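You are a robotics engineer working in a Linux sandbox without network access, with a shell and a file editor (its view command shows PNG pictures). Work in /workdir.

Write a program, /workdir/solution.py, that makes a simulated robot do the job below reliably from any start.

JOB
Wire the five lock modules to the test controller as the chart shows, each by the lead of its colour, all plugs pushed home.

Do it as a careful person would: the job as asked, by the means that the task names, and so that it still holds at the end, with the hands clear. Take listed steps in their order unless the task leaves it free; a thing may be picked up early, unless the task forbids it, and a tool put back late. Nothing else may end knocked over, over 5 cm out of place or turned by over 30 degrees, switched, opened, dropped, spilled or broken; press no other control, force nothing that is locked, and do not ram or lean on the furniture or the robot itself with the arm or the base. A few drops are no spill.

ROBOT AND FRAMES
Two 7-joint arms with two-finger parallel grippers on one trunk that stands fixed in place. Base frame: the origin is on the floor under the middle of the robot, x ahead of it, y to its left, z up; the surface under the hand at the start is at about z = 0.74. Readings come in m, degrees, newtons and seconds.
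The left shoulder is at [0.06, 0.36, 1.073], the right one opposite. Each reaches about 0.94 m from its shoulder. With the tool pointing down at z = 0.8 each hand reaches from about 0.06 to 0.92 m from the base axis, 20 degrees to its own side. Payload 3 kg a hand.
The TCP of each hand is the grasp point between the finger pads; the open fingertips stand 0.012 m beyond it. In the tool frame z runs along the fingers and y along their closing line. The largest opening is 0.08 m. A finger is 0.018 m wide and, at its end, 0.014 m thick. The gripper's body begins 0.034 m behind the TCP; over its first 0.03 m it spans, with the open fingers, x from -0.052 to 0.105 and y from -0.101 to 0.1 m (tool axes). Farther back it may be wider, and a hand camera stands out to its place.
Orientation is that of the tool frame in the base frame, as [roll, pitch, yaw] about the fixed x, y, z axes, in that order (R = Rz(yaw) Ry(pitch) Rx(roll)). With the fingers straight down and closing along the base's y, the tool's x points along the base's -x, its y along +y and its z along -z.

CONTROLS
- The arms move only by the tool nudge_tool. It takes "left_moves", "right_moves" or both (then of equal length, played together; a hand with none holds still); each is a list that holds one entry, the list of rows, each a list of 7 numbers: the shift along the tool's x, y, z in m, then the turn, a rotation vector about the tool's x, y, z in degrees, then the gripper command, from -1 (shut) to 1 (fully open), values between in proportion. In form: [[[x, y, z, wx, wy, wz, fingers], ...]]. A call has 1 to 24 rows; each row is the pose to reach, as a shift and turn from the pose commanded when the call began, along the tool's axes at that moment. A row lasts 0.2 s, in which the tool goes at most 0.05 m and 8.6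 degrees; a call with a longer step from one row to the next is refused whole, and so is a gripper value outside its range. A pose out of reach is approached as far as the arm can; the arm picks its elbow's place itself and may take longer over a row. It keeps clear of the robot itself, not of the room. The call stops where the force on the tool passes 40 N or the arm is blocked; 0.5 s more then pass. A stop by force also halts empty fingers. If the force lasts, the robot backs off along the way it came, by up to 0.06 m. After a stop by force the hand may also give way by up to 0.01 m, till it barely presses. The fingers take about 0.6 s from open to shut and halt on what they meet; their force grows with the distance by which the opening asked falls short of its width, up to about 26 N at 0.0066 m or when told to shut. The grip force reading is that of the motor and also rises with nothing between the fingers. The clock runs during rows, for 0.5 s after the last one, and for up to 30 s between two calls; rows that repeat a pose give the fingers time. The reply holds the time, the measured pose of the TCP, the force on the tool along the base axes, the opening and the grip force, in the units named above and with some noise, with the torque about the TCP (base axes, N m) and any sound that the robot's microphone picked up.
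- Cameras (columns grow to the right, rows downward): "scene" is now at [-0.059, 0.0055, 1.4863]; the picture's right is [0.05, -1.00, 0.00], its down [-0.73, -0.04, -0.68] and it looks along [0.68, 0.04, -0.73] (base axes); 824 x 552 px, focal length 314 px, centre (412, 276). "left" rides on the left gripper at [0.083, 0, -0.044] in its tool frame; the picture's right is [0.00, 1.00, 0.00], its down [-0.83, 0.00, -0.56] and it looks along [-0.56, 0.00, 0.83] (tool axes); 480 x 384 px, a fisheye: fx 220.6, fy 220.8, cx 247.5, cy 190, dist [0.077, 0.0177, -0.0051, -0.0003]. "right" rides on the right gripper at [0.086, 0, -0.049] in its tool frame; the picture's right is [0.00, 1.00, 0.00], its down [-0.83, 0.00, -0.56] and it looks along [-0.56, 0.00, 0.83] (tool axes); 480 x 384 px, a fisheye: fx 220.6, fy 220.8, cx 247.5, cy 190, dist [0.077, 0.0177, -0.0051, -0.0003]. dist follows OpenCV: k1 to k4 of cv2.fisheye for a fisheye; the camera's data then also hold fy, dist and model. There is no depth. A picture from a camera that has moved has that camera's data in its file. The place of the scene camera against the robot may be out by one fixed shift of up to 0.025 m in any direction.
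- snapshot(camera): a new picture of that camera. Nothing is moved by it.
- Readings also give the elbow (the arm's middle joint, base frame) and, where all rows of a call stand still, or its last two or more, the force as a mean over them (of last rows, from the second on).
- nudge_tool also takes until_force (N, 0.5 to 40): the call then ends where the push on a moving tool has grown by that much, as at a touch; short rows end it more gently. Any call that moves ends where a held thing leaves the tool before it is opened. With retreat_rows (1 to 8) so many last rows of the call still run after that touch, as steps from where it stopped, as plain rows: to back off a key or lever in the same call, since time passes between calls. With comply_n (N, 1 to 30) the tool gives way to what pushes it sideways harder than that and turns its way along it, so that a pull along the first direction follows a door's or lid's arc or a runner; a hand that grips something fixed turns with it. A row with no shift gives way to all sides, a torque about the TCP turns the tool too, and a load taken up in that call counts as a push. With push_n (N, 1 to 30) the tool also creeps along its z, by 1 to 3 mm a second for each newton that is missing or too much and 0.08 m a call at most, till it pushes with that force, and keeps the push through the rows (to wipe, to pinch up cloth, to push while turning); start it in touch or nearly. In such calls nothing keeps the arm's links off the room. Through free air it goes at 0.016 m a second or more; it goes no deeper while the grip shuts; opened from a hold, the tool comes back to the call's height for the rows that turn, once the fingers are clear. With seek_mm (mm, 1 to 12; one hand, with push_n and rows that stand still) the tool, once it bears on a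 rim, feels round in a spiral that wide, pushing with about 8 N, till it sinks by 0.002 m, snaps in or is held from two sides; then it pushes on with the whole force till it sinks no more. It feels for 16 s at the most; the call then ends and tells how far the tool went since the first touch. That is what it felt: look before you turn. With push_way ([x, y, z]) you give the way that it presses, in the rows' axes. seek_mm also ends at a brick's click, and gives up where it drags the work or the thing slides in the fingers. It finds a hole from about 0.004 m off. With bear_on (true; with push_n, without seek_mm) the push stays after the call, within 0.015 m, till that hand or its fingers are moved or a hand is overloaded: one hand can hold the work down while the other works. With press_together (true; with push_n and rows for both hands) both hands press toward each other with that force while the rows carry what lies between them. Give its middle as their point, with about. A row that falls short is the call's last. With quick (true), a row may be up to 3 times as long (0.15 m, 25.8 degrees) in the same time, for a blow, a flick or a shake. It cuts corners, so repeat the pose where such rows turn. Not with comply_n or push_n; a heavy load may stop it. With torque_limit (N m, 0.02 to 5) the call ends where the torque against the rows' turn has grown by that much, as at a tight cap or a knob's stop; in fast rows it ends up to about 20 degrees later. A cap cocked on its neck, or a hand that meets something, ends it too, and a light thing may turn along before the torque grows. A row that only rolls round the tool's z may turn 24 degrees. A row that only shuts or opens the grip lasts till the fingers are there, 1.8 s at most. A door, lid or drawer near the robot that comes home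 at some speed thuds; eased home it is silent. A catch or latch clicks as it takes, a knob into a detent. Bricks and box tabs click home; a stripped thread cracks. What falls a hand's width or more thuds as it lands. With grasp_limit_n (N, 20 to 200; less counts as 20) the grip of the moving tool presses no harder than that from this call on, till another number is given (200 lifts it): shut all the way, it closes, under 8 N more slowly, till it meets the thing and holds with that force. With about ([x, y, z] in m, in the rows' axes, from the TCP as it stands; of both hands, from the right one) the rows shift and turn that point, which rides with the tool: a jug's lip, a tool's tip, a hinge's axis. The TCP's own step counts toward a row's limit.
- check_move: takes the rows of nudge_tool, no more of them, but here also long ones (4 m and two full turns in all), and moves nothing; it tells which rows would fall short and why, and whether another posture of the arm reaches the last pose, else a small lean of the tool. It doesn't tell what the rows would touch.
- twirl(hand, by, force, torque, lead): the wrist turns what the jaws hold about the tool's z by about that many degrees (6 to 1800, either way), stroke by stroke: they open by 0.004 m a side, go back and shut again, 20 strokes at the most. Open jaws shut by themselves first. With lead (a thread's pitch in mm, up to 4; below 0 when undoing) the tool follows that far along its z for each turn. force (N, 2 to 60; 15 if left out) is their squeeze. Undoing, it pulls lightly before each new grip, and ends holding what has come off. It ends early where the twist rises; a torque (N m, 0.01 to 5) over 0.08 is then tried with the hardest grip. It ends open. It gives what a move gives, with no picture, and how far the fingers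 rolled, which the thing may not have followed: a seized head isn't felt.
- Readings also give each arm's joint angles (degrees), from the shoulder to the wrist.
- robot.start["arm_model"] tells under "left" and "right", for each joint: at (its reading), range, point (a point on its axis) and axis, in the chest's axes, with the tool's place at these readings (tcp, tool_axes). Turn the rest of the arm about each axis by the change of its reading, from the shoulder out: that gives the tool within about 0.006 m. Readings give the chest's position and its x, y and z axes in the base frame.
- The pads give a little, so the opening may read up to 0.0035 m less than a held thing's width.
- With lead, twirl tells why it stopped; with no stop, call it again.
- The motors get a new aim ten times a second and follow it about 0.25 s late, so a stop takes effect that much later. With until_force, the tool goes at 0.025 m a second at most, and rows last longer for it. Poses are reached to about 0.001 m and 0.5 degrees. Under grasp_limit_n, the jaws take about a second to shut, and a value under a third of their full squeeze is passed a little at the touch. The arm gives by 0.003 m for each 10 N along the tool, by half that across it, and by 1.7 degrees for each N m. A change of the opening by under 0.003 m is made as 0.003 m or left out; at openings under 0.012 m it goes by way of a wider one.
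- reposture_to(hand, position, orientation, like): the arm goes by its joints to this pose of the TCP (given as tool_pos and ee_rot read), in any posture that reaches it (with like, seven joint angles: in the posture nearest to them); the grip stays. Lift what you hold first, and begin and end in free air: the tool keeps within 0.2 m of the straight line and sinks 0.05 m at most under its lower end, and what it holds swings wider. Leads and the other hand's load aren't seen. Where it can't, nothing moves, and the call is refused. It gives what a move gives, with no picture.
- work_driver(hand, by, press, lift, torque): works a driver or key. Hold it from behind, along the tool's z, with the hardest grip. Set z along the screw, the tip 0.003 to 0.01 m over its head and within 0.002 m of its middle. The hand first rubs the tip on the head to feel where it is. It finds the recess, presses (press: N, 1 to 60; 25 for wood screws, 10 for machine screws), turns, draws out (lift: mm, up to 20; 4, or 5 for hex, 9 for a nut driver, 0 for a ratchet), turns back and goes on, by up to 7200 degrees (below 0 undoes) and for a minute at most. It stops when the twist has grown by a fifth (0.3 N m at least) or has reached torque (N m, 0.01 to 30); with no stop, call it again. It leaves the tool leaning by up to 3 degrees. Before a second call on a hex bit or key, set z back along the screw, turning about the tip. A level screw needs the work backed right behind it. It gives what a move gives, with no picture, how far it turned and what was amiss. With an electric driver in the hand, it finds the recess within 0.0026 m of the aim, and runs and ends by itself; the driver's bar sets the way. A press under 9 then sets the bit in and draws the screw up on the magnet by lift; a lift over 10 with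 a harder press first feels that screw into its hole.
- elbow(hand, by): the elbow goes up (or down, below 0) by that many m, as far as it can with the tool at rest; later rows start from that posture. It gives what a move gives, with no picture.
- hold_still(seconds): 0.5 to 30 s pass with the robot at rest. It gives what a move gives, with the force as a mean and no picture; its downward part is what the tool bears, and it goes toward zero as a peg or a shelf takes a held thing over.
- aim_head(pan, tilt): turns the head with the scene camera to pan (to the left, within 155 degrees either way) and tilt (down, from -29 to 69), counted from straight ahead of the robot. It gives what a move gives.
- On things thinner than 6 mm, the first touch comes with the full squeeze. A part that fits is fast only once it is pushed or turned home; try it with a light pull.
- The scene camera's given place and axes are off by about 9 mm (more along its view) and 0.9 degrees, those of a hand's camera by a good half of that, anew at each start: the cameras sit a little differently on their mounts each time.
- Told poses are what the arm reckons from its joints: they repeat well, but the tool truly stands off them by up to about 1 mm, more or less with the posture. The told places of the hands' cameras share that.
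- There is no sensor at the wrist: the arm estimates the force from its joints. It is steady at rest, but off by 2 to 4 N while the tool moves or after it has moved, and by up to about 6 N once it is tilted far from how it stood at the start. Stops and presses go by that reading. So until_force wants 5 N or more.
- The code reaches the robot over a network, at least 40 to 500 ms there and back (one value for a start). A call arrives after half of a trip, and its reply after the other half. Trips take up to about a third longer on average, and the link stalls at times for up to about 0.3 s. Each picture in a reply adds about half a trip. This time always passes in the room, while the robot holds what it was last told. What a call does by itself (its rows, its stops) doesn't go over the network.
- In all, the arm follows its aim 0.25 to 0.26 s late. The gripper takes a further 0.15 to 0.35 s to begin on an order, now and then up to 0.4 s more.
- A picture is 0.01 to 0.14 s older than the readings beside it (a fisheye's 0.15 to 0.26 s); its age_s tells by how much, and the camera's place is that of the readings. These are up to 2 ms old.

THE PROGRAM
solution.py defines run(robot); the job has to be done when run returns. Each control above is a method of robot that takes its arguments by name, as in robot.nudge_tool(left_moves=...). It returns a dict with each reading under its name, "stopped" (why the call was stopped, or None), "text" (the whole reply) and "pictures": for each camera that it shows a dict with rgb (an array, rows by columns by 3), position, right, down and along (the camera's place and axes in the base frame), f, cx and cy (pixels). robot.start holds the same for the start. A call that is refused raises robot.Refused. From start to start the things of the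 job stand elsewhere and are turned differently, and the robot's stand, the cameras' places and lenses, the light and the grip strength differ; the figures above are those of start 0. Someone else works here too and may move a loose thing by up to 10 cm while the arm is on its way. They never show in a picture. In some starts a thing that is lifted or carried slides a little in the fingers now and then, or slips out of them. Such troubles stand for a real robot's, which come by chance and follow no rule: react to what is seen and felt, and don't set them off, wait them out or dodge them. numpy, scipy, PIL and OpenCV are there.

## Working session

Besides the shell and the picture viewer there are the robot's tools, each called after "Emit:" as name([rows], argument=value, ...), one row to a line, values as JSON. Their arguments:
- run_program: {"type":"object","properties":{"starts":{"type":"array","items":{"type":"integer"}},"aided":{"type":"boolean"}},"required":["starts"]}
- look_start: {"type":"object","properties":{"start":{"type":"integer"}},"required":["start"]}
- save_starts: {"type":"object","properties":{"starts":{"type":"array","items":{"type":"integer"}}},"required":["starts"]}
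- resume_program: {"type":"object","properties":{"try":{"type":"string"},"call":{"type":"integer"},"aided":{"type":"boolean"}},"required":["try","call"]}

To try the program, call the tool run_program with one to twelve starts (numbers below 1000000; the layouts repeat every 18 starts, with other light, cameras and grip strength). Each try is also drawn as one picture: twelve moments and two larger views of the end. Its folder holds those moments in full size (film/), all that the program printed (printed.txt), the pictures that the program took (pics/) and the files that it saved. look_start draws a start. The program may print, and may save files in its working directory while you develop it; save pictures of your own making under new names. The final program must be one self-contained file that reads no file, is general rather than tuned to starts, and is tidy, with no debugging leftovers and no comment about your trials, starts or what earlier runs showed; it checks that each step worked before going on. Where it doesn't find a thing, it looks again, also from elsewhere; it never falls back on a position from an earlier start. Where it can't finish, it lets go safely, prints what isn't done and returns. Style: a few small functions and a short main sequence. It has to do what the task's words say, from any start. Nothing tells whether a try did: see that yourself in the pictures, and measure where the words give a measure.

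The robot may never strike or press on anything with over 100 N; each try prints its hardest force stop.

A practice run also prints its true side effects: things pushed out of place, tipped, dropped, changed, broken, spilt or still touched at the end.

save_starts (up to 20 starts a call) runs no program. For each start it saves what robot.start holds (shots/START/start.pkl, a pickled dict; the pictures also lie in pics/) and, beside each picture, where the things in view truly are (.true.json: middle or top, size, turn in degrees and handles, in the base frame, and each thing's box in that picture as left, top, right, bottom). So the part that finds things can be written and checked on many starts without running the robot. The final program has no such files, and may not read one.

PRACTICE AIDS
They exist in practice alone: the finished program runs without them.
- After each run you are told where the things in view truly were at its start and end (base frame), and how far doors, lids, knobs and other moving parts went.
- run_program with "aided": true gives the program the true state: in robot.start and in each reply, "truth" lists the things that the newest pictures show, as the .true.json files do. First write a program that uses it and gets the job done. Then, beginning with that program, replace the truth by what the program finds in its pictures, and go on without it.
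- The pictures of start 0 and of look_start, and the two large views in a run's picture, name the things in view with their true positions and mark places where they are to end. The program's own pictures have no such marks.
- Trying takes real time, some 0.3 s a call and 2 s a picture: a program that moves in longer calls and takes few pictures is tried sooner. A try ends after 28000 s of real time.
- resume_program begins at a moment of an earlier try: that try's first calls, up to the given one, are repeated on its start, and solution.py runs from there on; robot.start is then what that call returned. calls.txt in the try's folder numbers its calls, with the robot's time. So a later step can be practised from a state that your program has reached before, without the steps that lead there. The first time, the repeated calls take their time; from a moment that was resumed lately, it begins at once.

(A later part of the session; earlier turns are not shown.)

Emit:
run_program(starts=[200,201,202,203,204,205,206,207,208])

```text
start 200: the program ran to its end; ended at 345 s after 219 calls; force stops 0; side effects: none; picture: runs/033_start200/film.png
truly, at the start (base frame, m): white lead middle [0.562, -0.204, 0.742]; white plug middle [0.548, 0.056, 0.746], turned 3.0 degrees; white plug middle [0.574, -0.465, 0.746], turned -177.0 degrees; red lead middle [0.472, -0.04, 0.742]; red plug middle [0.433, 0.213, 0.746], turned 22.0 degrees; red plug middle [0.466, -0.299, 0.746], turned 178.0 degrees; blue lead middle [0.643, -0.092, 0.742]; blue plug middle [0.646, 0.168, 0.746], turned -1.0 degrees; blue plug middle [0.638, -0.352, 0.746], turned 179.0 degrees; green lead middle [0.506, 0.046, 0.742]; green plug middle [0.482, 0.308, 0.746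], turned 5.0 degrees; green plug middle [0.527, -0.217, 0.746], turned -175.0 degrees; yellow lead middle [0.575, -0.023, 0.742]; yellow plug middle [0.545, 0.236, 0.746], turned 6.0 degrees; yellow plug middle [0.602, -0.282, 0.746], turned -174.0 degrees
truly, at the end (base frame, m): white lead middle [0.583, 0.024, 0.756]; white plug middle [0.68, 0.186, 0.776], turned -90.0 degrees; white plug middle [0.68, -0.02, 0.776], turned -89.0 degrees; red lead middle [0.554, -0.101, 0.755]; red plug middle [0.681, 0.022, 0.775], turned -90.0 degrees; red plug middle [0.681, -0.22, 0.776], turned -90.0 degrees; blue lead middle [0.571, -0.042, 0.754]; blue plug middle [0.68, 0.096, 0.776], turned -89.0 degrees; blue plug middle [0.68, -0.104, 0.776], turned -90.0 degrees; green lead middle [0.571, -0.167, 0.757]; green plug middle [0.683, -0.146, 0.776], turned -90.0 degrees; green plug middle [0.683, -0.303, 0.776], turned -90.0 degrees; yellow lead middle [0.57, -0.22, 0.754]; yellow plug middle [0.681, -0.062, 0.775], turned -90.0 degrees; yellow plug middle [0.681, -0.386, 0.776], turned -90.0 degrees; wiring chart middle [0.908, -0.211, 0.923], turned -91.0 degrees
All five leads are plugged in.

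start 201: the program ran to its end; ended at 541 s after 325 calls; force stops 0; side effects: none; picture: runs/033_start201/film.png
truly, at the start (base frame, m): white lead middle [0.462, -0.034, 0.743]; white plug middle [0.473, 0.226, 0.746], turned -3.0 degrees; white plug middle [0.445, -0.293, 0.746], turned 178.0 degrees; red lead middle [0.421, 0.08, 0.742]; red plug middle [0.463, 0.334, 0.746], turned -1.0 degrees; red plug middle [0.375, -0.174, 0.746], turned 170.0 degrees; blue lead middle [0.535, 0.007, 0.742]; blue plug middle [0.548, 0.267, 0.746], turned -3.0 degrees; blue plug middle [0.519, -0.253, 0.746], turned 177.0 degrees; green lead middle [0.419, -0.021, 0.743]; green plug middle [0.433, 0.242, 0.746], turned -3.0 degrees; green plug middle [0.402, -0.282, 0.746], turned -179.0 degrees; yellow lead middle [0.449, 0.042, 0.743]; yellow plug middle [0.507, 0.294, 0.746], turned -10.0 degrees; yellow plug middle [0.436, -0.214, 0.746], turned -170.0 degrees; wiring chart middle [0.82, -0.045, 0.923], turned -85.0 degrees
truly, at the end (base frame, m): white lead middle [0.493, 0.175, 0.757]; white plug middle [0.58, 0.336, 0.776], turned -90.0 degrees; white plug middle [0.58, 0.13, 0.776], turned -90.0 degrees; red lead middle [0.454, 0.048, 0.755]; red plug middle [0.581, 0.172, 0.776], turned -90.0 degrees; red plug middle [0.581, -0.07, 0.776], turned -90.0 degrees; blue lead middle [0.481, 0.105, 0.754]; blue plug middle [0.58, 0.246, 0.776], turned -89.0 degrees; blue plug middle [0.58, 0.046, 0.776], turned -90.0 degrees; green lead middle [0.448, -0.06, 0.754]; green plug middle [0.583, 0.004, 0.776], turned -90.0 degrees; green plug middle [0.583, -0.153, 0.776], turned -90.0 degrees; yellow lead middle [0.504, -0.038,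 0.757]; yellow plug middle [0.581, 0.088, 0.776], turned -90.0 degrees; yellow plug middle [0.581, -0.236, 0.776], turned -90.0 degrees; wiring chart middle [0.82, -0.045, 0.923], turned -85.0 degrees
All five leads are plugged in.

start 202: the program ran to its end; ended at 490 s after 252 calls; force stops 0; side effects: none; picture: runs/033_start202/film.png
truly, at the start (base frame, m): white lead middle [0.459, -0.063, 0.742]; white plug middle [0.448, 0.197, 0.746], turned 2.0 degrees; white plug middle [0.466, -0.323, 0.746], turned -178.0 degrees; red lead middle [0.398, -0.068, 0.742]; red plug middle [0.385, 0.193, 0.746], turned 3.0 degrees; red plug middle [0.409, -0.328, 0.746], turned -177.0 degrees; blue lead middle [0.555, -0.039, 0.742]; blue plug middle [0.555, 0.221, 0.746], turned 0.0 degrees; blue plug middle [0.553, -0.3, 0.746], turned 180.0 degrees; green lead middle [0.42, 0.154, 0.742]; green plug middle [0.422, 0.417, 0.746], turned -1.0 degrees; green plug middle [0.414, -0.109, 0.746], turned 179.0 degrees; yellow lead middle [0.514, 0.004, 0.742]; yellow plug middle [0.521, 0.264, 0.746], turned -2.0 degrees; yellow plug middle [0.503, -0.257, 0.746], turned 178.0 degrees; wiring chart middle [0.795, -0.048, 0.923], turned -88.0 degrees
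truly, at the end (base frame, m): white lead middle [0.465, 0.145, 0.755]; white plug middle [0.58, 0.286, 0.776], turned -90.0 degrees; white plug middle [0.58, 0.08, 0.777], turned -90.0 degrees; red lead middle [0.456, 0.009, 0.755]; red plug middle [0.581, 0.122, 0.776], turned -90.0 degrees; red plug middle [0.581, -0.12, 0.775], turned -90.0 degrees; blue lead middle [0.461, 0.086, 0.759]; blue plug middle [0.58, 0.196, 0.776], turned -90.0 degrees; blue plug middle [0.58, -0.004, 0.776], turned -90.0 degrees; green lead middle [0.469, -0.075, 0.757]; green plug middle [0.583, -0.046, 0.776], turned -90.0 degrees; green plug middle [0.583, -0.203, 0.776], turned -90.0 degrees; yellow lead middle [0.47, -0.119, 0.754]; yellow plug middle [0.581, 0.038, 0.776], turned -90.0 degrees; yellow plug middle [0.581, -0.286, 0.776], turned -90.0 degrees; wiring chart middle [0.795, -0.048, 0.923], turned -88.0 degrees
All five leads are plugged in.

start 203: the program ran to its end; ended at 373 s after 232 calls; force stops 0; side effects: none; picture: runs/033_start203/film.png
truly, at the start (base frame, m): white lead middle [0.6, -0.159, 0.743]; white plug middle [0.574, 0.1, 0.746], turned 5.0 degrees; white plug middle [0.621, -0.418, 0.746], turned -175.0 degrees; red lead middle [0.489, -0.125, 0.742]; red plug middle [0.477, 0.131, 0.746], turned 9.0 degrees; red plug middle [0.487, -0.383, 0.746], turned 179.0 degrees; blue lead middle [0.659, -0.072, 0.742]; blue plug middle [0.657, 0.188, 0.746], turned 0.0 degrees; blue plug middle [0.656, -0.333, 0.746], turned -180.0 degrees; green lead middle [0.475, -0.028, 0.743]; green plug middle [0.506, 0.23, 0.746], turned -5.0 degrees; green plug middle [0.464, -0.287, 0.746], turned -180.0 degrees; yellow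 lead middle [0.571, -0.042, 0.742]; yellow plug middle [0.619, 0.214, 0.746], turned -8.0 degrees; yellow plug middle [0.518, -0.297, 0.746], turned 169.0 degrees; wiring chart middle [0.876, -0.075, 0.923], turned -88.0 degrees
truly, at the end (base frame, m): white lead middle [0.608, 0.064, 0.759]; white plug middle [0.68, 0.236, 0.776], turned -89.0 degrees; white plug middle [0.68, 0.03, 0.776], turned -90.0 degrees; red lead middle [0.554, -0.051, 0.756]; red plug middle [0.681, 0.072, 0.775], turned -90.0 degrees; red plug middle [0.681, -0.17, 0.776], turned -90.0 degrees; blue lead middle [0.581, 0.014, 0.756]; blue plug middle [0.68, 0.145, 0.776], turned -89.0 degrees; blue plug middle [0.68, -0.054, 0.776], turned -90.0 degrees; green lead middle [0.55, -0.155, 0.754]; green plug middle [0.683, -0.096, 0.776], turned -90.0 degrees; green plug middle [0.683, -0.253, 0.776], turned -90.0 degrees; yellow lead middle [0.594, -0.142, 0.754]; yellow plug middle [0.681, -0.012, 0.776], turned -90.0 degrees; yellow plug middle [0.681, -0.336, 0.776], turned -90.0 degrees; wiring chart middle [0.876, -0.075, 0.923], turned -88.0 degrees
All five leads are plugged in.

start 204: the program ran to its end; ended at 341 s after 204 calls; force stops 0; side effects: none; picture: runs/033_start204/film.png
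truly, at the start (base frame, m): white lead middle [0.606, -0.143, 0.742]; white plug middle [0.621, 0.117, 0.746], turned -8.0 degrees; white plug middle [0.585, -0.403, 0.746], turned 176.0 degrees; red lead middle [0.52, 0.013, 0.742]; red plug middle [0.512, 0.274, 0.746], turned 2.0 degrees; red plug middle [0.525, -0.248, 0.746], turned -178.0 degrees; blue lead middle [0.669, -0.126, 0.742]; blue plug middle [0.676, 0.134, 0.746], turned -2.0 degrees; blue plug middle [0.657, -0.386, 0.746], turned 178.0 degrees; green lead middle [0.576, 0.075, 0.742]; green plug middle [0.561, 0.338, 0.746], turned 3.0 degrees; green plug middle [0.58, -0.188, 0.746], turned -178.0 degrees; yellow lead middle [0.634, -0.055, 0.742]; yellow plug middle [0.628, 0.205, 0.746], turned 8.0 degrees; yellow plug middle [0.628, -0.316, 0.746], turned 180.0 degrees
truly, at the end (base frame, m): white lead middle [0.623, 0.086, 0.755]; white plug middle [0.73, 0.236, 0.776], turned -89.0 degrees; white plug middle [0.73, 0.029, 0.775], turned -87.0 degrees; red lead middle [0.605, -0.062, 0.757]; red plug middle [0.731, 0.072, 0.776], turned -90.0 degrees; red plug middle [0.731, -0.17, 0.776], turned -90.0 degrees; blue lead middle [0.601, 0.042, 0.753]; blue plug middle [0.73, 0.146, 0.776], turned -90.0 degrees; blue plug middle [0.73, -0.054, 0.776], turned -90.0 degrees; green lead middle [0.609, -0.132, 0.756]; green plug middle [0.733, -0.096, 0.776], turned -90.0 degrees; green plug middle [0.733, -0.253, 0.776], turned -90.0 degrees; yellow lead middle [0.621, -0.168, 0.754]; yellow plug middle [0.731, -0.012, 0.776], turned -90.0 degrees; yellow plug middle [0.731, -0.336, 0.776], turned -90.0 degrees; wiring chart middle [0.981, 0.013, 0.923], turned -80.0 degrees
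All five leads are plugged in.

start 205: the program ran to its end; ended at 421 s after 250 calls; force stops 0; side effects: none; picture: runs/033_start205/film.png
truly, at the start (base frame, m): white lead middle [0.579, -0.119, 0.742]; white plug middle [0.56, 0.14, 0.746], turned 4.0 degrees; white plug middle [0.601, -0.379, 0.746], turned -174.0 degrees; red lead middle [0.483, -0.028, 0.742]; red plug middle [0.48, 0.233, 0.746], turned 0.0 degrees; red plug middle [0.482, -0.289, 0.746], turned -180.0 degrees; blue lead middle [0.652, -0.045, 0.742]; blue plug middle [0.651, 0.215, 0.746], turned 0.0 degrees; blue plug middle [0.649, -0.306, 0.746], turned 180.0 degrees; green lead middle [0.528, 0.09, 0.742]; green plug middle [0.539, 0.353, 0.746], turned -3.0 degrees; green plug middle [0.514, -0.172, 0.746], turned 177.0 degrees; yellow lead middle [0.603, 0.03, 0.742]; yellow plug middle [0.597, 0.29, 0.746], turned 1.0 degrees; yellow plug middle [0.607, -0.231, 0.746], turned -177.0 degrees; wiring chart middle [0.921, 0.068, 0.923], turned -86.0 degrees
truly, at the end (base frame, m): white lead middle [0.561, 0.099, 0.754]; white plug middle [0.68, 0.236, 0.776], turned -90.0 degrees; white plug middle [0.68, 0.03, 0.776], turned -90.0 degrees; red lead middle [0.554, -0.043, 0.758]; red plug middle [0.681, 0.072, 0.776], turned -90.0 degrees; red plug middle [0.681, -0.17, 0.776], turned -90.0 degrees; blue lead middle [0.572, 0.036, 0.77]; blue plug middle [0.68, 0.146, 0.776], turned -90.0 degrees; blue plug middle [0.68, -0.054, 0.776], turned -90.0 degrees; green lead middle [0.552, -0.149, 0.754]; green plug middle [0.683, -0.096, 0.776], turned -90.0 degrees; green plug middle [0.683, -0.253, 0.776], turned -90.0 degrees; yellow lead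 middle [0.572, -0.165, 0.754]; yellow plug middle [0.681, -0.012, 0.776], turned -90.0 degrees; yellow plug middle [0.681, -0.336, 0.776], turned -90.0 degrees; wiring chart middle [0.921, 0.068, 0.923], turned -86.0 degrees
All five leads are plugged in.

start 206: the program ran to its end; ended at 339 s after 217 calls; force stops 0; side effects: none; picture: runs/033_start206/film.png
truly, at the start (base frame, m): white lead middle [0.658, -0.115, 0.742]; white plug middle [0.608, 0.141, 0.746], turned 11.0 degrees; white plug middle [0.706, -0.37, 0.746], turned -170.0 degrees; red lead middle [0.552, -0.071, 0.743]; red plug middle [0.556, 0.177, 0.746], turned 22.0 degrees; red plug middle [0.515, -0.327, 0.746], turned 177.0 degrees; blue lead middle [0.675, -0.05, 0.743]; blue plug middle [0.684, 0.211, 0.746], turned -3.0 degrees; blue plug middle [0.65, -0.308, 0.746], turned 170.0 degrees; green lead middle [0.545, 0.034, 0.742]; green plug middle [0.517, 0.294, 0.746], turned 7.0 degrees; green plug middle [0.579, -0.226, 0.746], turned -173.0 degrees; yellow lead middle [0.638, 0.124, 0.743]; yellow plug middle [0.631, 0.385, 0.746], turned 2.0 degrees; yellow plug middle [0.611, -0.133, 0.746], turned 167.0 degrees
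truly, at the end (base frame, m): white lead middle [0.657, 0.111, 0.759]; white plug middle [0.73, 0.286, 0.776], turned -89.0 degrees; white plug middle [0.73, 0.08, 0.776], turned -89.0 degrees; red lead middle [0.604, 0.003, 0.755]; red plug middle [0.731, 0.122, 0.776], turned -90.0 degrees; red plug middle [0.731, -0.12, 0.776], turned -90.0 degrees; blue lead middle [0.629, 0.056, 0.755]; blue plug middle [0.73, 0.196, 0.776], turned -89.0 degrees; blue plug middle [0.73, -0.004, 0.775], turned -90.0 degrees; green lead middle [0.598, -0.111, 0.755]; green plug middle [0.733, -0.046, 0.776], turned -90.0 degrees; green plug middle [0.733, -0.203, 0.776], turned -90.0 degrees; yellow lead middle [0.64, -0.093, 0.755]; yellow plug middle [0.731, 0.038, 0.776], turned -90.0 degrees; yellow plug middle [0.731, -0.286, 0.776], turned -90.0 degrees; wiring chart middle [0.939, 0.127, 0.923], turned -90.0 degrees
All five leads are plugged in.

start 207: the program ran to its end; ended at 422 s after 227 calls; force stops 0; side effects: none; picture: runs/033_start207/film.png
truly, at the start (base frame, m): white lead middle [0.493, -0.227, 0.743]; white plug middle [0.463, 0.03, 0.746], turned 9.0 degrees; white plug middle [0.524, -0.485, 0.746], turned -171.0 degrees; red lead middle [0.43, -0.232, 0.742]; red plug middle [0.387, 0.025, 0.746], turned 9.0 degrees; red plug middle [0.469, -0.49, 0.746], turned -171.0 degrees; blue lead middle [0.546, -0.126, 0.742]; blue plug middle [0.546, 0.134, 0.746], turned 0.0 degrees; blue plug middle [0.542, -0.387, 0.746], turned 180.0 degrees; green lead middle [0.452, -0.012, 0.742]; green plug middle [0.464, 0.251, 0.746], turned -2.0 degrees; green plug middle [0.453, -0.274, 0.746], turned -173.0 degrees; yellow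 lead middle [0.461, -0.079, 0.744]; yellow plug middle [0.43, 0.163, 0.746], turned 31.0 degrees; yellow plug middle [0.481, -0.332, 0.746], turned -163.0 degrees
truly, at the end (base frame, m): white lead middle [0.498, 0.014, 0.758]; white plug middle [0.58, 0.186, 0.776], turned -89.0 degrees; white plug middle [0.58, -0.02, 0.776], turned -89.0 degrees; red lead middle [0.454, -0.102, 0.755]; red plug middle [0.581, 0.022, 0.776], turned -90.0 degrees; red plug middle [0.581, -0.22, 0.776], turned -90.0 degrees; blue lead middle [0.478, -0.052, 0.755]; blue plug middle [0.58, 0.095, 0.776], turned -88.0 degrees; blue plug middle [0.58, -0.104, 0.776], turned -90.0 degrees; green lead middle [0.473, -0.172, 0.755]; green plug middle [0.583, -0.146, 0.776], turned -90.0 degrees; green plug middle [0.583, -0.303, 0.776], turned -90.0 degrees; yellow lead middle [0.492, -0.194, 0.759]; yellow plug middle [0.581, -0.062, 0.776], turned -90.0 degrees; yellow plug middle [0.581, -0.386, 0.776], turned -91.0 degrees; wiring chart middle [0.808, -0.114, 0.923], turned -86.0 degrees
All five leads are plugged in.

start 208: the program ran to its end; ended at 430 s after 223 calls; force stops 0; side effects: none; picture: runs/033_start208/film.png
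truly, at the start (base frame, m): white lead middle [0.498, -0.036, 0.742]; white plug middle [0.501, 0.224, 0.746], turned -1.0 degrees; white plug middle [0.493, -0.295, 0.746], turned 177.0 degrees; red lead middle [0.419, 0.017, 0.742]; red plug middle [0.433, 0.277, 0.746], turned -3.0 degrees; red plug middle [0.401, -0.243, 0.746], turned 177.0 degrees; blue lead middle [0.562, -0.015, 0.742]; blue plug middle [0.577, 0.245, 0.746], turned -4.0 degrees; blue plug middle [0.544, -0.275, 0.746], turned 176.0 degrees; green lead middle [0.476, 0.064, 0.742]; green plug middle [0.493, 0.327, 0.746], turned -6.0 degrees; green plug middle [0.458, -0.198, 0.746], turned 176.0 degrees; yellow lead middle [0.525, 0.138, 0.744]; yellow plug middle [0.545, 0.397, 0.746], turned -6.0 degrees; yellow plug middle [0.488, -0.118, 0.748], turned 165.0 degrees; wiring chart middle [0.874, -0.028, 0.923], turned -78.0 degrees
truly, at the end (base frame, m): white lead middle [0.505, 0.209, 0.753]; white plug middle [0.63, 0.335, 0.776], turned -88.0 degrees; white plug middle [0.63, 0.13, 0.776], turned -89.0 degrees; red lead middle [0.504, 0.049, 0.757]; red plug middle [0.631, 0.172, 0.776], turned -90.0 degrees; red plug middle [0.631, -0.07, 0.776], turned -90.0 degrees; blue lead middle [0.511, 0.109, 0.753]; blue plug middle [0.63, 0.246, 0.776], turned -90.0 degrees; blue plug middle [0.63, 0.046, 0.776], turned -89.0 degrees; green lead middle [0.502, -0.053, 0.755]; green plug middle [0.633, 0.004, 0.776], turned -90.0 degrees; green plug middle [0.633, -0.153, 0.776], turned -90.0 degrees; yellow lead middle [0.519, -0.075, 0.755]; yellow plug middle [0.631, 0.088, 0.776], turned -90.0 degrees; yellow plug middle [0.631, -0.236, 0.776], turned -90.0 degrees; wiring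 chart middle [0.874, -0.028, 0.923], turned -78.0 degrees
All five leads are plugged in.
```

```bash
cd /workdir && md5sum solution.py final_v1.py && wc -l solution.py && ls runs | tail -12
```

```text
0e770d3957501c482916d0a43acd2932  solution.py
0e770d3957501c482916d0a43acd2932  final_v1.py
1123 solution.py
032_start85
032_start86
032_start88
033_start200
033_start201
033_start202
033_start203
033_start204
033_start205
033_start206
033_start207
033_start208
```

Emit:
run_program(starts=[209,210,211,212,213,214,215,216,217], aided=false)

```text
start 209: the program ran to its end; ended at 368 s after 247 calls; force stops 0; side effects: none; picture: runs/034_start209/film.png
truly, at the start (base frame, m): white lead middle [0.633, -0.066, 0.743]; white plug middle [0.654, 0.193, 0.75], turned -12.0 degrees; white plug middle [0.632, -0.326, 0.746], turned -179.0 degrees; red lead middle [0.513, 0.089, 0.742]; red plug middle [0.51, 0.35, 0.746], turned 0.0 degrees; red plug middle [0.512, -0.171, 0.746], turned -180.0 degrees; blue lead middle [0.684, 0.046, 0.742]; blue plug middle [0.684, 0.306, 0.746], turned 0.0 degrees; blue plug middle [0.68, -0.215, 0.746], turned 180.0 degrees; green lead middle [0.604, 0.161, 0.742]; green plug middle [0.655, 0.412, 0.746], turned -4.0 degrees; green plug middle [0.575, -0.096, 0.746], turned 178.0 degrees; yellow lead middle [0.622, 0.074, 0.743]; yellow plug middle [0.618, 0.325, 0.746], turned 15.0 degrees; yellow plug middle [0.59, -0.182, 0.746], turned 174.0 degrees
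truly, at the end (base frame, m): white lead middle [0.639, 0.17, 0.757]; white plug middle [0.73, 0.335, 0.776], turned -89.0 degrees; white plug middle [0.73, 0.13, 0.776], turned -90.0 degrees; red lead middle [0.604, 0.049, 0.755]; red plug middle [0.731, 0.172, 0.775], turned -90.0 degrees; red plug middle [0.731, -0.07, 0.776], turned -90.0 degrees; blue lead middle [0.629, 0.091, 0.752]; blue plug middle [0.73, 0.245, 0.775], turned -88.0 degrees; blue plug middle [0.73, 0.046, 0.775], turned -90.0 degrees; green lead middle [0.626, -0.025, 0.756]; green plug middle [0.733, 0.004, 0.776], turned -91.0 degrees; green plug middle [0.733, -0.153, 0.776], turned -90.0 degrees; yellow lead middle [0.626, -0.057, 0.758]; yellow plug middle [0.731, 0.088, 0.776], turned -90.0 degrees; yellow plug middle [0.731, -0.236, 0.776], turned -90.0 degrees; wiring chart middle [0.986, 0.084, 0.923], turned -85.0 degrees
All five leads are plugged in.

start 210: the program ran to its end; ended at 454 s after 246 calls; force stops 0; side effects: none; picture: runs/034_start210/film.png
truly, at the start (base frame, m): white lead middle [0.634, -0.102, 0.742]; white plug middle [0.627, 0.158, 0.746], turned 1.0 degrees; white plug middle [0.637, -0.363, 0.746], turned -179.0 degrees; red lead middle [0.543, -0.05, 0.742]; red plug middle [0.543, 0.21, 0.746], turned 0.0 degrees; red plug middle [0.54, -0.311, 0.746], turned 180.0 degrees; blue lead middle [0.7, -0.064, 0.742]; blue plug middle [0.693, 0.196, 0.746], turned 1.0 degrees; blue plug middle [0.703, -0.325, 0.746], turned -179.0 degrees; green lead middle [0.598, 0.004, 0.742]; green plug middle [0.613, 0.266, 0.746], turned -3.0 degrees; green plug middle [0.58, -0.258, 0.746], turned 177.0 degrees; yellow lead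 middle [0.658, 0.003, 0.742]; yellow plug middle [0.652, 0.264, 0.746], turned 1.0 degrees; yellow plug middle [0.66, -0.257, 0.746], turned -179.0 degrees
truly, at the end (base frame, m): white lead middle [0.629, 0.08, 0.755]; white plug middle [0.731, 0.236, 0.776], turned -90.0 degrees; white plug middle [0.73, 0.03, 0.776], turned -89.0 degrees; red lead middle [0.604, -0.051, 0.755]; red plug middle [0.731, 0.072, 0.775], turned -90.0 degrees; red plug middle [0.731, -0.17, 0.776], turned -90.0 degrees; blue lead middle [0.627, 0.01, 0.757]; blue plug middle [0.73, 0.145, 0.776], turned -89.0 degrees; blue plug middle [0.73, -0.054, 0.776], turned -90.0 degrees; green lead middle [0.632, -0.11, 0.758]; green plug middle [0.733, -0.096, 0.776], turned -90.0 degrees; green plug middle [0.733, -0.253, 0.776], turned -90.0 degrees; yellow lead middle [0.619, -0.172, 0.754]; yellow plug middle [0.731, -0.012, 0.776], turned -90.0 degrees; yellow plug middle [0.731, -0.336, 0.776], turned -90.0 degrees; wiring chart middle [0.986, 0.012, 0.923], turned -103.0 degrees
All five leads are plugged in.

start 211: the program ran to its end; ended at 438 s after 250 calls; force stops 0; side effects: none; picture: runs/034_start211/film.png
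truly, at the start (base frame, m): white lead middle [0.525, 0.06, 0.742]; white plug middle [0.524, 0.32, 0.746], turned 0.0 degrees; white plug middle [0.522, -0.201, 0.746], turned 180.0 degrees; red lead middle [0.467, -0.008, 0.742]; red plug middle [0.454, 0.253, 0.746], turned 3.0 degrees; red plug middle [0.478, -0.268, 0.746], turned -177.0 degrees; blue lead middle [0.59, 0.06, 0.743]; blue plug middle [0.558, 0.316, 0.746], turned 16.0 degrees; blue plug middle [0.601, -0.2, 0.746], turned -176.0 degrees; green lead middle [0.484, 0.202, 0.743]; green plug middle [0.475, 0.464, 0.746], turned 0.0 degrees; green plug middle [0.546, -0.048, 0.75], turned -149.0 degrees; yellow lead middle [0.558, 0.127, 0.742]; yellow plug middle [0.573, 0.388, 0.746], turned -4.0 degrees; yellow plug middle [0.539, -0.133, 0.746], turned 176.0 degrees; wiring chart middle [0.868, 0.104, 0.923], turned -87.0 degrees
truly, at the end (base frame, m): white lead middle [0.552, 0.214, 0.761]; white plug middle [0.63, 0.386, 0.776], turned -89.0 degrees; white plug middle [0.63, 0.18, 0.776], turned -89.0 degrees; red lead middle [0.504, 0.101, 0.756]; red plug middle [0.631, 0.222, 0.775], turned -90.0 degrees; red plug middle [0.631, -0.02, 0.776], turned -90.0 degrees; blue lead middle [0.543, 0.141, 0.755]; blue plug middle [0.63, 0.295, 0.776], turned -88.0 degrees; blue plug middle [0.63, 0.097, 0.775], turned -92.0 degrees; green lead middle [0.511, 0.018, 0.754]; green plug middle [0.633, 0.054, 0.776], turned -91.0 degrees; green plug middle [0.633, -0.103, 0.776], turned -90.0 degrees; yellow lead middle [0.536, -0.002, 0.752]; yellow plug middle [0.631, 0.138, 0.776], turned -90.0 degrees; yellow plug middle [0.631, -0.186, 0.776], turned -90.0 degrees; wiring chart middle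 [0.868, 0.104, 0.923], turned -87.0 degrees
All five leads are plugged in.

start 212: the program ran to its end; ended at 420 s after 244 calls; force stops 0; side effects: none; picture: runs/034_start212/film.png
truly, at the start (base frame, m): white lead middle [0.484, -0.146, 0.743]; white plug middle [0.464, 0.112, 0.746], turned 5.0 degrees; white plug middle [0.496, -0.403, 0.746], turned -180.0 degrees; red lead middle [0.435, -0.159, 0.745]; red plug middle [0.451, 0.09, 0.746], turned 16.0 degrees; red plug middle [0.4, -0.414, 0.746], turned 180.0 degrees; blue lead middle [0.528, -0.105, 0.742]; blue plug middle [0.52, 0.156, 0.746], turned 2.0 degrees; blue plug middle [0.533, -0.365, 0.746], turned -178.0 degrees; green lead middle [0.403, 0.022, 0.742]; green plug middle [0.375, 0.282, 0.746], turned 6.0 degrees; green plug middle [0.429, -0.237, 0.746], turned -179.0 degrees; yellow lead middle [0.477, 0.012, 0.744]; yellow plug middle [0.474, 0.273, 0.746], turned 0.0 degrees; yellow plug middle [0.456, -0.246, 0.746], turned 168.0 degrees; wiring chart middle [0.855, 0.021, 0.923], turned -98.0 degrees
truly, at the end (base frame, m): white lead middle [0.504, 0.072, 0.763]; white plug middle [0.58, 0.235, 0.776], turned -88.0 degrees; white plug middle [0.58, 0.03, 0.776], turned -90.0 degrees; red lead middle [0.455, -0.054, 0.754]; red plug middle [0.581, 0.072, 0.776], turned -90.0 degrees; red plug middle [0.581, -0.17, 0.776], turned -90.0 degrees; blue lead middle [0.489, 0.02, 0.767]; blue plug middle [0.58, 0.145, 0.776], turned -89.0 degrees; blue plug middle [0.58, -0.054, 0.776], turned -89.0 degrees; green lead middle [0.447, -0.175, 0.755]; green plug middle [0.583, -0.096, 0.776], turned -90.0 degrees; green plug middle [0.583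, -0.253, 0.776], turned -90.0 degrees; yellow lead middle [0.505, -0.136, 0.755]; yellow plug middle [0.581, -0.012, 0.776], turned -90.0 degrees; yellow plug middle [0.581, -0.336, 0.776], turned -90.0 degrees; wiring chart middle [0.855, 0.021, 0.923], turned -98.0 degrees
All five leads are plugged in.

start 213: the program ran to its end; ended at 486 s after 247 calls; force stops 0; side effects: none; picture: runs/034_start213/film.png
truly, at the start (base frame, m): white lead middle [0.63, -0.162, 0.742]; white plug middle [0.601, 0.097, 0.746], turned 6.0 degrees; white plug middle [0.655, -0.421, 0.746], turned -174.0 degrees; red lead middle [0.553, -0.143, 0.742]; red plug middle [0.498, 0.11, 0.746], turned 10.0 degrees; red plug middle [0.592, -0.401, 0.746], turned -169.0 degrees; blue lead middle [0.686, -0.094, 0.742]; blue plug middle [0.692, 0.166, 0.746], turned -2.0 degrees; blue plug middle [0.683, -0.355, 0.746], turned -180.0 degrees; green lead middle [0.534, -0.025, 0.743]; green plug middle [0.551, 0.234, 0.746], turned 1.0 degrees; green plug middle [0.509, -0.286, 0.746], turned 176.0 degrees; yellow lead middle [0.669, 0.014, 0.742]; yellow plug middle [0.674, 0.275, 0.746], turned -1.0 degrees; yellow plug middle [0.662, -0.247, 0.746], turned 179.0 degrees; wiring chart middle [0.973, -0.081, 0.923], turned -92.0 degrees
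truly, at the end (base frame, m): white lead middle [0.604, 0.116, 0.755]; white plug middle [0.73, 0.236, 0.776], turned -90.0 degrees; white plug middle [0.73, 0.03, 0.776], turned -90.0 degrees; red lead middle [0.613, -0.073, 0.756]; red plug middle [0.731, 0.072, 0.776], turned -90.0 degrees; red plug middle [0.731, -0.17, 0.776], turned -90.0 degrees; blue lead middle [0.606, 0.063, 0.754]; blue plug middle [0.73, 0.146, 0.776], turned -90.0 degrees; blue plug middle [0.73, -0.054, 0.776], turned -90.0 degrees; green lead middle [0.605, -0.147, 0.756]; green plug middle [0.733, -0.096, 0.776], turned -90.0 degrees; green plug middle [0.733, -0.253, 0.776], turned -90.0 degrees; yellow lead middle [0.62, -0.169, 0.754]; yellow plug middle [0.731, -0.012, 0.776], turned -90.0 degrees; yellow plug middle [0.731, -0.336, 0.776], turned -90.0 degrees; wiring chart middle [0.973, -0.081, 0.923], turned -92.0 degrees
All five leads are plugged in.

start 214: the program ran to its end; ended at 517 s after 272 calls; force stops 0; side effects: none; picture: runs/034_start214/film.png
truly, at the start (base frame, m): white lead middle [0.669, -0.116, 0.743]; white plug middle [0.655, 0.145, 0.746], turned 3.0 degrees; white plug middle [0.68, -0.376, 0.746], turned -177.0 degrees; red lead middle [0.502, -0.056, 0.742]; red plug middle [0.483, 0.204, 0.746], turned 4.0 degrees; red plug middle [0.517, -0.316, 0.746], turned -176.0 degrees; blue lead middle [0.593, -0.031, 0.742]; blue plug middle [0.577, 0.229, 0.746], turned 3.0 degrees; blue plug middle [0.605, -0.291, 0.746], turned -177.0 degrees; green lead middle [0.539, 0.135, 0.742]; green plug middle [0.538, 0.398, 0.746], turned 0.0 degrees; green plug middle [0.537, -0.128, 0.746], turned -180.0 degrees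; yellow lead middle [0.621, 0.081, 0.742]; yellow plug middle [0.623, 0.341, 0.746], turned -2.0 degrees; yellow plug middle [0.641, -0.179, 0.746], turned -168.0 degrees
truly, at the end (base frame, m): white lead middle [0.559, 0.15, 0.754]; white plug middle [0.68, 0.286, 0.776], turned -90.0 degrees; white plug middle [0.68, 0.08, 0.775], turned -89.0 degrees; red lead middle [0.556, 0.005, 0.754]; red plug middle [0.681, 0.122, 0.776], turned -90.0 degrees; red plug middle [0.681, -0.12, 0.776], turned -90.0 degrees; blue lead middle [0.608, 0.033, 0.755]; blue plug middle [0.68, 0.196, 0.776], turned -90.0 degrees; blue plug middle [0.68, -0.004, 0.775], turned -89.0 degrees; green lead middle [0.568, -0.077, 0.756]; green plug middle [0.683, -0.046, 0.776], turned -90.0 degrees; green plug middle [0.683, -0.203, 0.776], turned -90.0 degrees; yellow lead middle [0.606, -0.098, 0.754]; yellow plug middle [0.681, 0.038, 0.776], turned -90.0 degrees; yellow plug middle [0.681, -0.286, 0.776], turned -90.0 degrees; wiring chart middle [0.89, 0.053, 0.923], turned -88.0 degrees
All five leads are plugged in.

start 215: the program ran to its end; ended at 371 s after 232 calls; force stops 0; side effects: none; picture: runs/034_start215/film.png
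truly, at the start (base frame, m): white lead middle [0.626, -0.136, 0.742]; white plug middle [0.62, 0.124, 0.746], turned 1.0 degrees; white plug middle [0.629, -0.396, 0.746], turned -179.0 degrees; red lead middle [0.52, -0.032, 0.742]; red plug middle [0.505, 0.228, 0.746], turned 3.0 degrees; red plug middle [0.53, -0.293, 0.746], turned -177.0 degrees; blue lead middle [0.705, -0.064, 0.742]; blue plug middle [0.707, 0.197, 0.746], turned -1.0 degrees; blue plug middle [0.7, -0.324, 0.746], turned 179.0 degrees; green lead middle [0.572, -0.043, 0.742]; green plug middle [0.555, 0.219, 0.746], turned 3.0 degrees; green plug middle [0.586, -0.306, 0.746], turned -177.0 degrees; yellow lead middle [0.655, 0.043, 0.742]; yellow plug middle [0.649, 0.303, 0.746], turned 1.0 degrees; yellow plug middle [0.658, -0.218, 0.746], turned -179.0 degrees
truly, at the end (base frame, m): white lead middle [0.611, 0.096, 0.756]; white plug middle [0.73, 0.236, 0.776], turned -89.0 degrees; white plug middle [0.73, 0.03, 0.776], turned -90.0 degrees; red lead middle [0.603, -0.052, 0.758]; red plug middle [0.731, 0.072, 0.776], turned -90.0 degrees; red plug middle [0.731, -0.17, 0.776], turned -90.0 degrees; blue lead middle [0.601, 0.052, 0.754]; blue plug middle [0.73, 0.146, 0.776], turned -90.0 degrees; blue plug middle [0.73, -0.054, 0.775], turned -90.0 degrees; green lead middle [0.602, -0.153, 0.754]; green plug middle [0.733, -0.096, 0.776], turned -90.0 degrees; green plug middle [0.733, -0.253, 0.776], turned -90.0 degrees; yellow lead middle [0.62, -0.169, 0.755]; yellow plug middle [0.731, -0.012, 0.776], turned -90.0 degrees; yellow plug middle [0.731, -0.336, 0.776], turned -90.0 degrees; wiring chart middle [0.983, -0.06, 0.923], turned -88.0 degrees
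All five leads are plugged in.

start 216: the program ran to its end; ended at 376 s after 233 calls; force stops 0; side effects: none; picture: runs/034_start216/film.png
truly, at the start (base frame, m): white lead middle [0.595, -0.122, 0.742]; white plug middle [0.611, 0.138, 0.746], turned -4.0 degrees; white plug middle [0.576, -0.382, 0.746], turned 176.0 degrees; red lead middle [0.502, -0.064, 0.742]; red plug middle [0.498, 0.197, 0.746], turned 1.0 degrees; red plug middle [0.502, -0.324, 0.746], turned -179.0 degrees; blue lead middle [0.667, -0.12, 0.742]; blue plug middle [0.688, 0.14, 0.746], turned -5.0 degrees; blue plug middle [0.642, -0.379, 0.746], turned 175.0 degrees; green lead middle [0.578, -0.026, 0.742]; green plug middle [0.584, 0.237, 0.746], turned -2.0 degrees; green plug middle [0.569, -0.289, 0.746], turned 178.0 degrees; yellow lead middle [0.646, 0.066, 0.742]; yellow plug middle [0.646, 0.326, 0.746], turned 0.0 degrees; yellow plug middle [0.643, -0.195, 0.746], turned 180.0 degrees; wiring chart middle [0.939, -0.122, 0.923], turned -87.0 degrees
truly, at the end (base frame, m): white lead middle [0.647, 0.065, 0.761]; white plug middle [0.73, 0.235, 0.776], turned -89.0 degrees; white plug middle [0.73, 0.03, 0.776], turned -90.0 degrees; red lead middle [0.603, -0.051, 0.756]; red plug middle [0.731, 0.072, 0.775], turned -90.0 degrees; red plug middle [0.731, -0.17, 0.775], turned -90.0 degrees; blue lead middle [0.633, 0.006, 0.756]; blue plug middle [0.73, 0.145, 0.775], turned -89.0 degrees; blue plug middle [0.73, -0.054, 0.775], turned -90.0 degrees; green lead middle [0.634, -0.106, 0.76]; green plug middle [0.733, -0.096, 0.776], turned -91.0 degrees; green plug middle [0.733, -0.253, 0.776], turned -91.0 degrees; yellow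 lead middle [0.619, -0.175, 0.754]; yellow plug middle [0.731, -0.012, 0.776], turned -90.0 degrees; yellow plug middle [0.731, -0.336, 0.776], turned -90.0 degrees; wiring chart middle [0.939, -0.122, 0.923], turned -87.0 degrees
All five leads are plugged in.

start 217: the program ran to its end; ended at 376 s after 236 calls; force stops 0; side effects: none; picture: runs/034_start217/film.png
truly, at the start (base frame, m): white lead middle [0.455, -0.038, 0.742]; white plug middle [0.451, 0.223, 0.746], turned 1.0 degrees; white plug middle [0.456, -0.298, 0.746], turned -179.0 degrees; red lead middle [0.391, -0.03, 0.742]; red plug middle [0.374, 0.23, 0.746], turned 3.0 degrees; red plug middle [0.405, -0.291, 0.746], turned -176.0 degrees; blue lead middle [0.538, -0.011, 0.742]; blue plug middle [0.534, 0.25, 0.746], turned 0.0 degrees; blue plug middle [0.538, -0.271, 0.746], turned -180.0 degrees; green lead middle [0.434, 0.061, 0.742]; green plug middle [0.439, 0.324, 0.746], turned -4.0 degrees; green plug middle [0.428, -0.202, 0.746], turned 179.0 degrees; yellow lead middle [0.501, 0.093, 0.742]; yellow plug middle [0.51, 0.353, 0.746], turned -2.0 degrees; yellow plug middle [0.488, -0.168, 0.746], turned 178.0 degrees; wiring chart middle [0.824, 0.002, 0.923], turned -93.0 degrees
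truly, at the end (base frame, m): white lead middle [0.457, 0.204, 0.754]; white plug middle [0.58, 0.336, 0.776], turned -89.0 degrees; white plug middle [0.58, 0.13, 0.776], turned -90.0 degrees; red lead middle [0.454, 0.048, 0.757]; red plug middle [0.581, 0.172, 0.776], turned -90.0 degrees; red plug middle [0.581, -0.07, 0.775], turned -90.0 degrees; blue lead middle [0.459, 0.113, 0.753]; blue plug middle [0.58, 0.246, 0.776], turned -90.0 degrees; blue plug middle [0.58, 0.046, 0.775], turned -89.0 degrees; green lead middle [0.452, -0.051, 0.755]; green plug middle [0.583, 0.004, 0.776], turned -90.0 degrees; green plug middle [0.583, -0.153, 0.776], turned -90.0 degrees; yellow lead middle [0.469, -0.072, 0.755]; yellow plug middle [0.581, 0.088, 0.776], turned -90.0 degrees; yellow plug middle [0.581, -0.236, 0.776], turned -90.0 degrees; wiring chart middle [0.824, 0.002, 0.923], turned -93.0 degrees
All five leads are plugged in.
```

View /workdir/runs/034_start214/film.png

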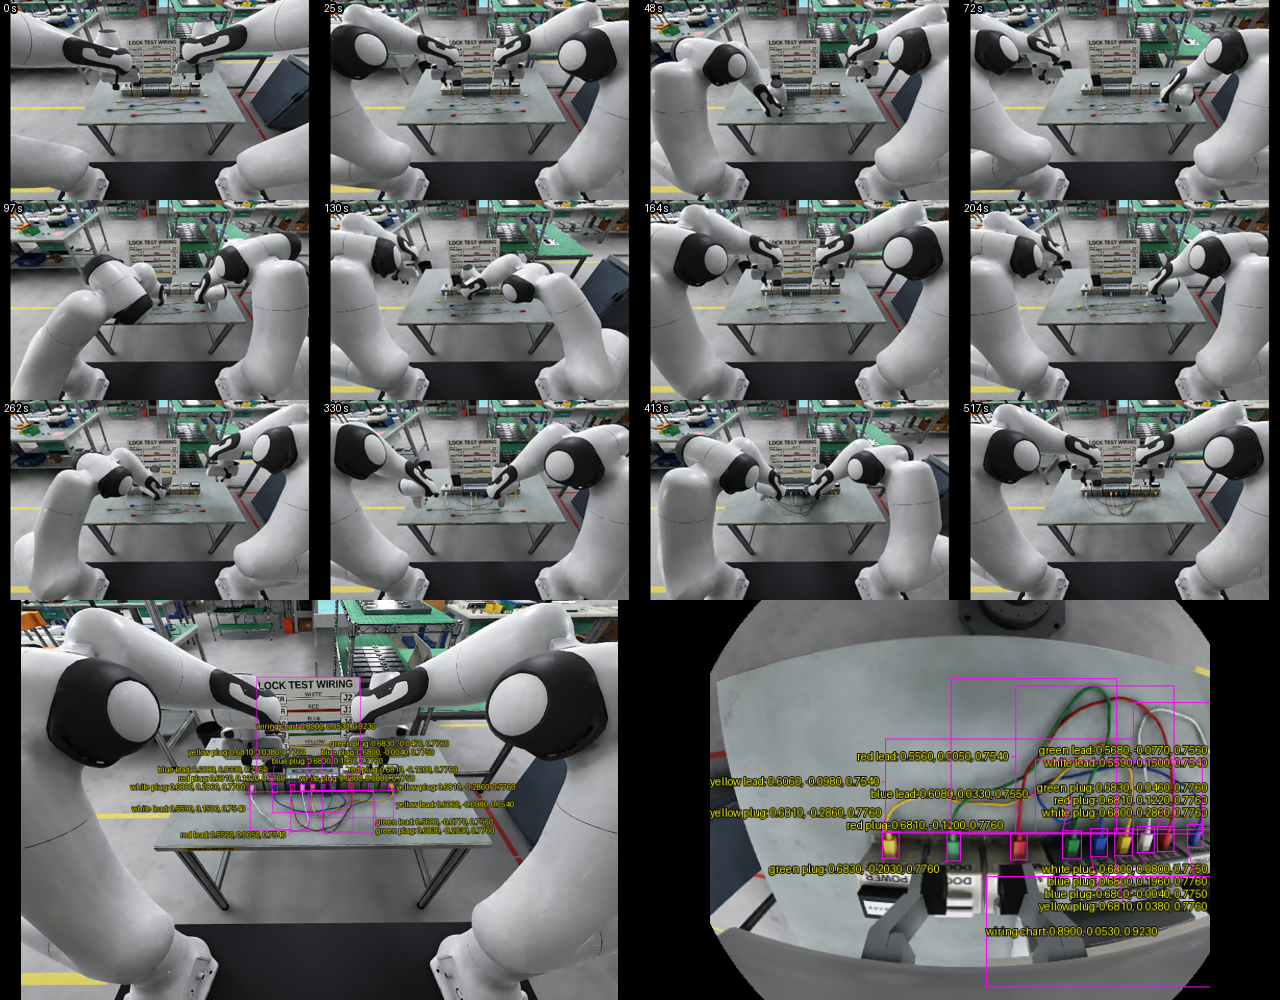

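View /workdir/runs/033_start201/film.png

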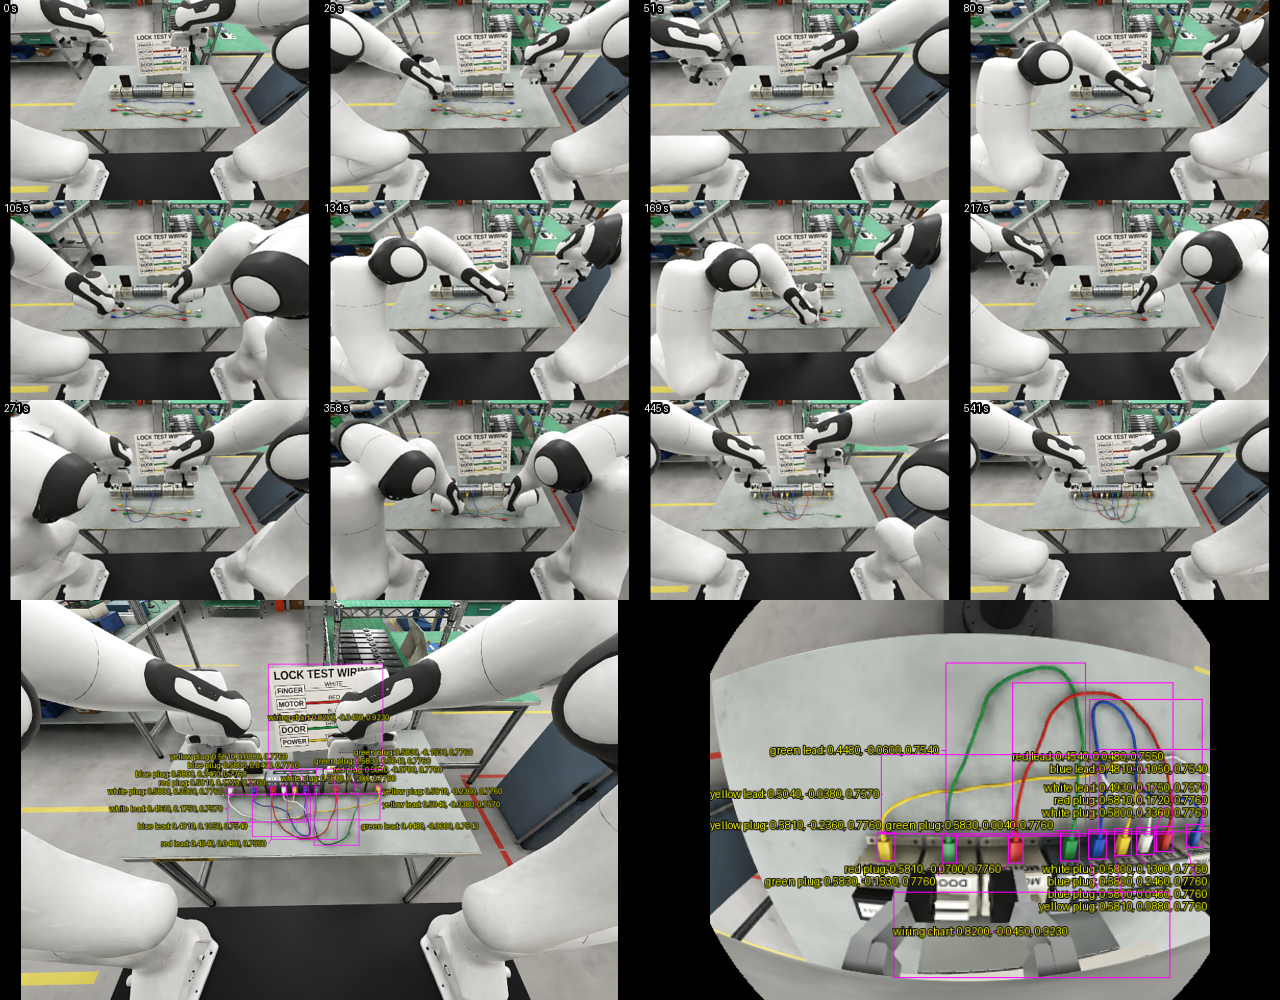

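```bash
cd /workdir && ls runs/034_start214 && head -60 runs/034_start214/calls.txt | cut -c1-220; for d in runs/033_* runs/034_*; do echo $d $(wc -l < $d/calls.txt) "$(cat $d/printed.txt | tr '\n' '|')"; done
```

```text
calls.txt
film
film.png
pics
printed.txt
solution.py
1 5.1 s nudge_tool
2 5.7 s snapshot
3 6.5 s snapshot
4 8.1 s nudge_tool
5 8.7 s snapshot
6 9.6 s snapshot
7 11.9 s nudge_tool
8 12.5 s snapshot
9 13.9 s snapshot
10 16.2 s nudge_tool
11 16.8 s snapshot
12 17.8 s snapshot
13 20.7 s nudge_tool
14 21.3 s snapshot
15 22.3 s snapshot
16 25.5 s nudge_tool
17 26.1 s snapshot
18 26.8 s snapshot
19 30.9 s nudge_tool
20 31.6 s snapshot
21 33.6 s nudge_tool
22 35.9 s nudge_tool
23 37.1 s nudge_tool
24 38.5 s nudge_tool
25 41.4 s nudge_tool
26 42.3 s check_move
27 44.6 s nudge_tool
28 46.5 s nudge_tool
29 47.9 s nudge_tool
30 49.5 s nudge_tool
31 52.3 s nudge_tool
32 52.9 s snapshot
33 53.7 s snapshot
34 58.6 s nudge_tool
35 59.2 s snapshot
36 61.2 s nudge_tool
37 63.5 s nudge_tool
38 64.9 s nudge_tool
39 66.4 s nudge_tool
40 68.4 s nudge_tool
41 69.3 s check_move
42 71.6 s nudge_tool
43 73.5 s nudge_tool
44 74.9 s nudge_tool
45 76.4 s nudge_tool
46 79.4 s nudge_tool
47 80.0 s snapshot
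48 80.8 s snapshot
49 86.2 s nudge_tool
50 86.8 s snapshot
51 87.8 s snapshot
52 89.9 s nudge_tool
53 92.2 s nudge_tool
54 93.6 s nudge_tool
55 95.3 s nudge_tool
56 97.5 s nudge_tool
57 99.0 s nudge_tool
58 102.0 s nudge_tool
59 102.3 s check_move
60 107.0 s nudge_tool
runs/033_start200 219 All five leads are plugged in.|
runs/033_start201 325 All five leads are plugged in.|
runs/033_start202 252 All five leads are plugged in.|
runs/033_start203 232 All five leads are plugged in.|
runs/033_start204 204 All five leads are plugged in.|
runs/033_start205 250 All five leads are plugged in.|
runs/033_start206 217 All five leads are plugged in.|
runs/033_start207 227 All five leads are plugged in.|
runs/033_start208 223 All five leads are plugged in.|
runs/034_start209 247 All five leads are plugged in.|
runs/034_start210 246 All five leads are plugged in.|
runs/034_start211 250 All five leads are plugged in.|
runs/034_start212 244 All five leads are plugged in.|
runs/034_start213 247 All five leads are plugged in.|
runs/034_start214 272 All five leads are plugged in.|
runs/034_start215 232 All five leads are plugged in.|
runs/034_start216 233 All five leads are plugged in.|
runs/034_start217 236 All five leads are plugged in.|
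```

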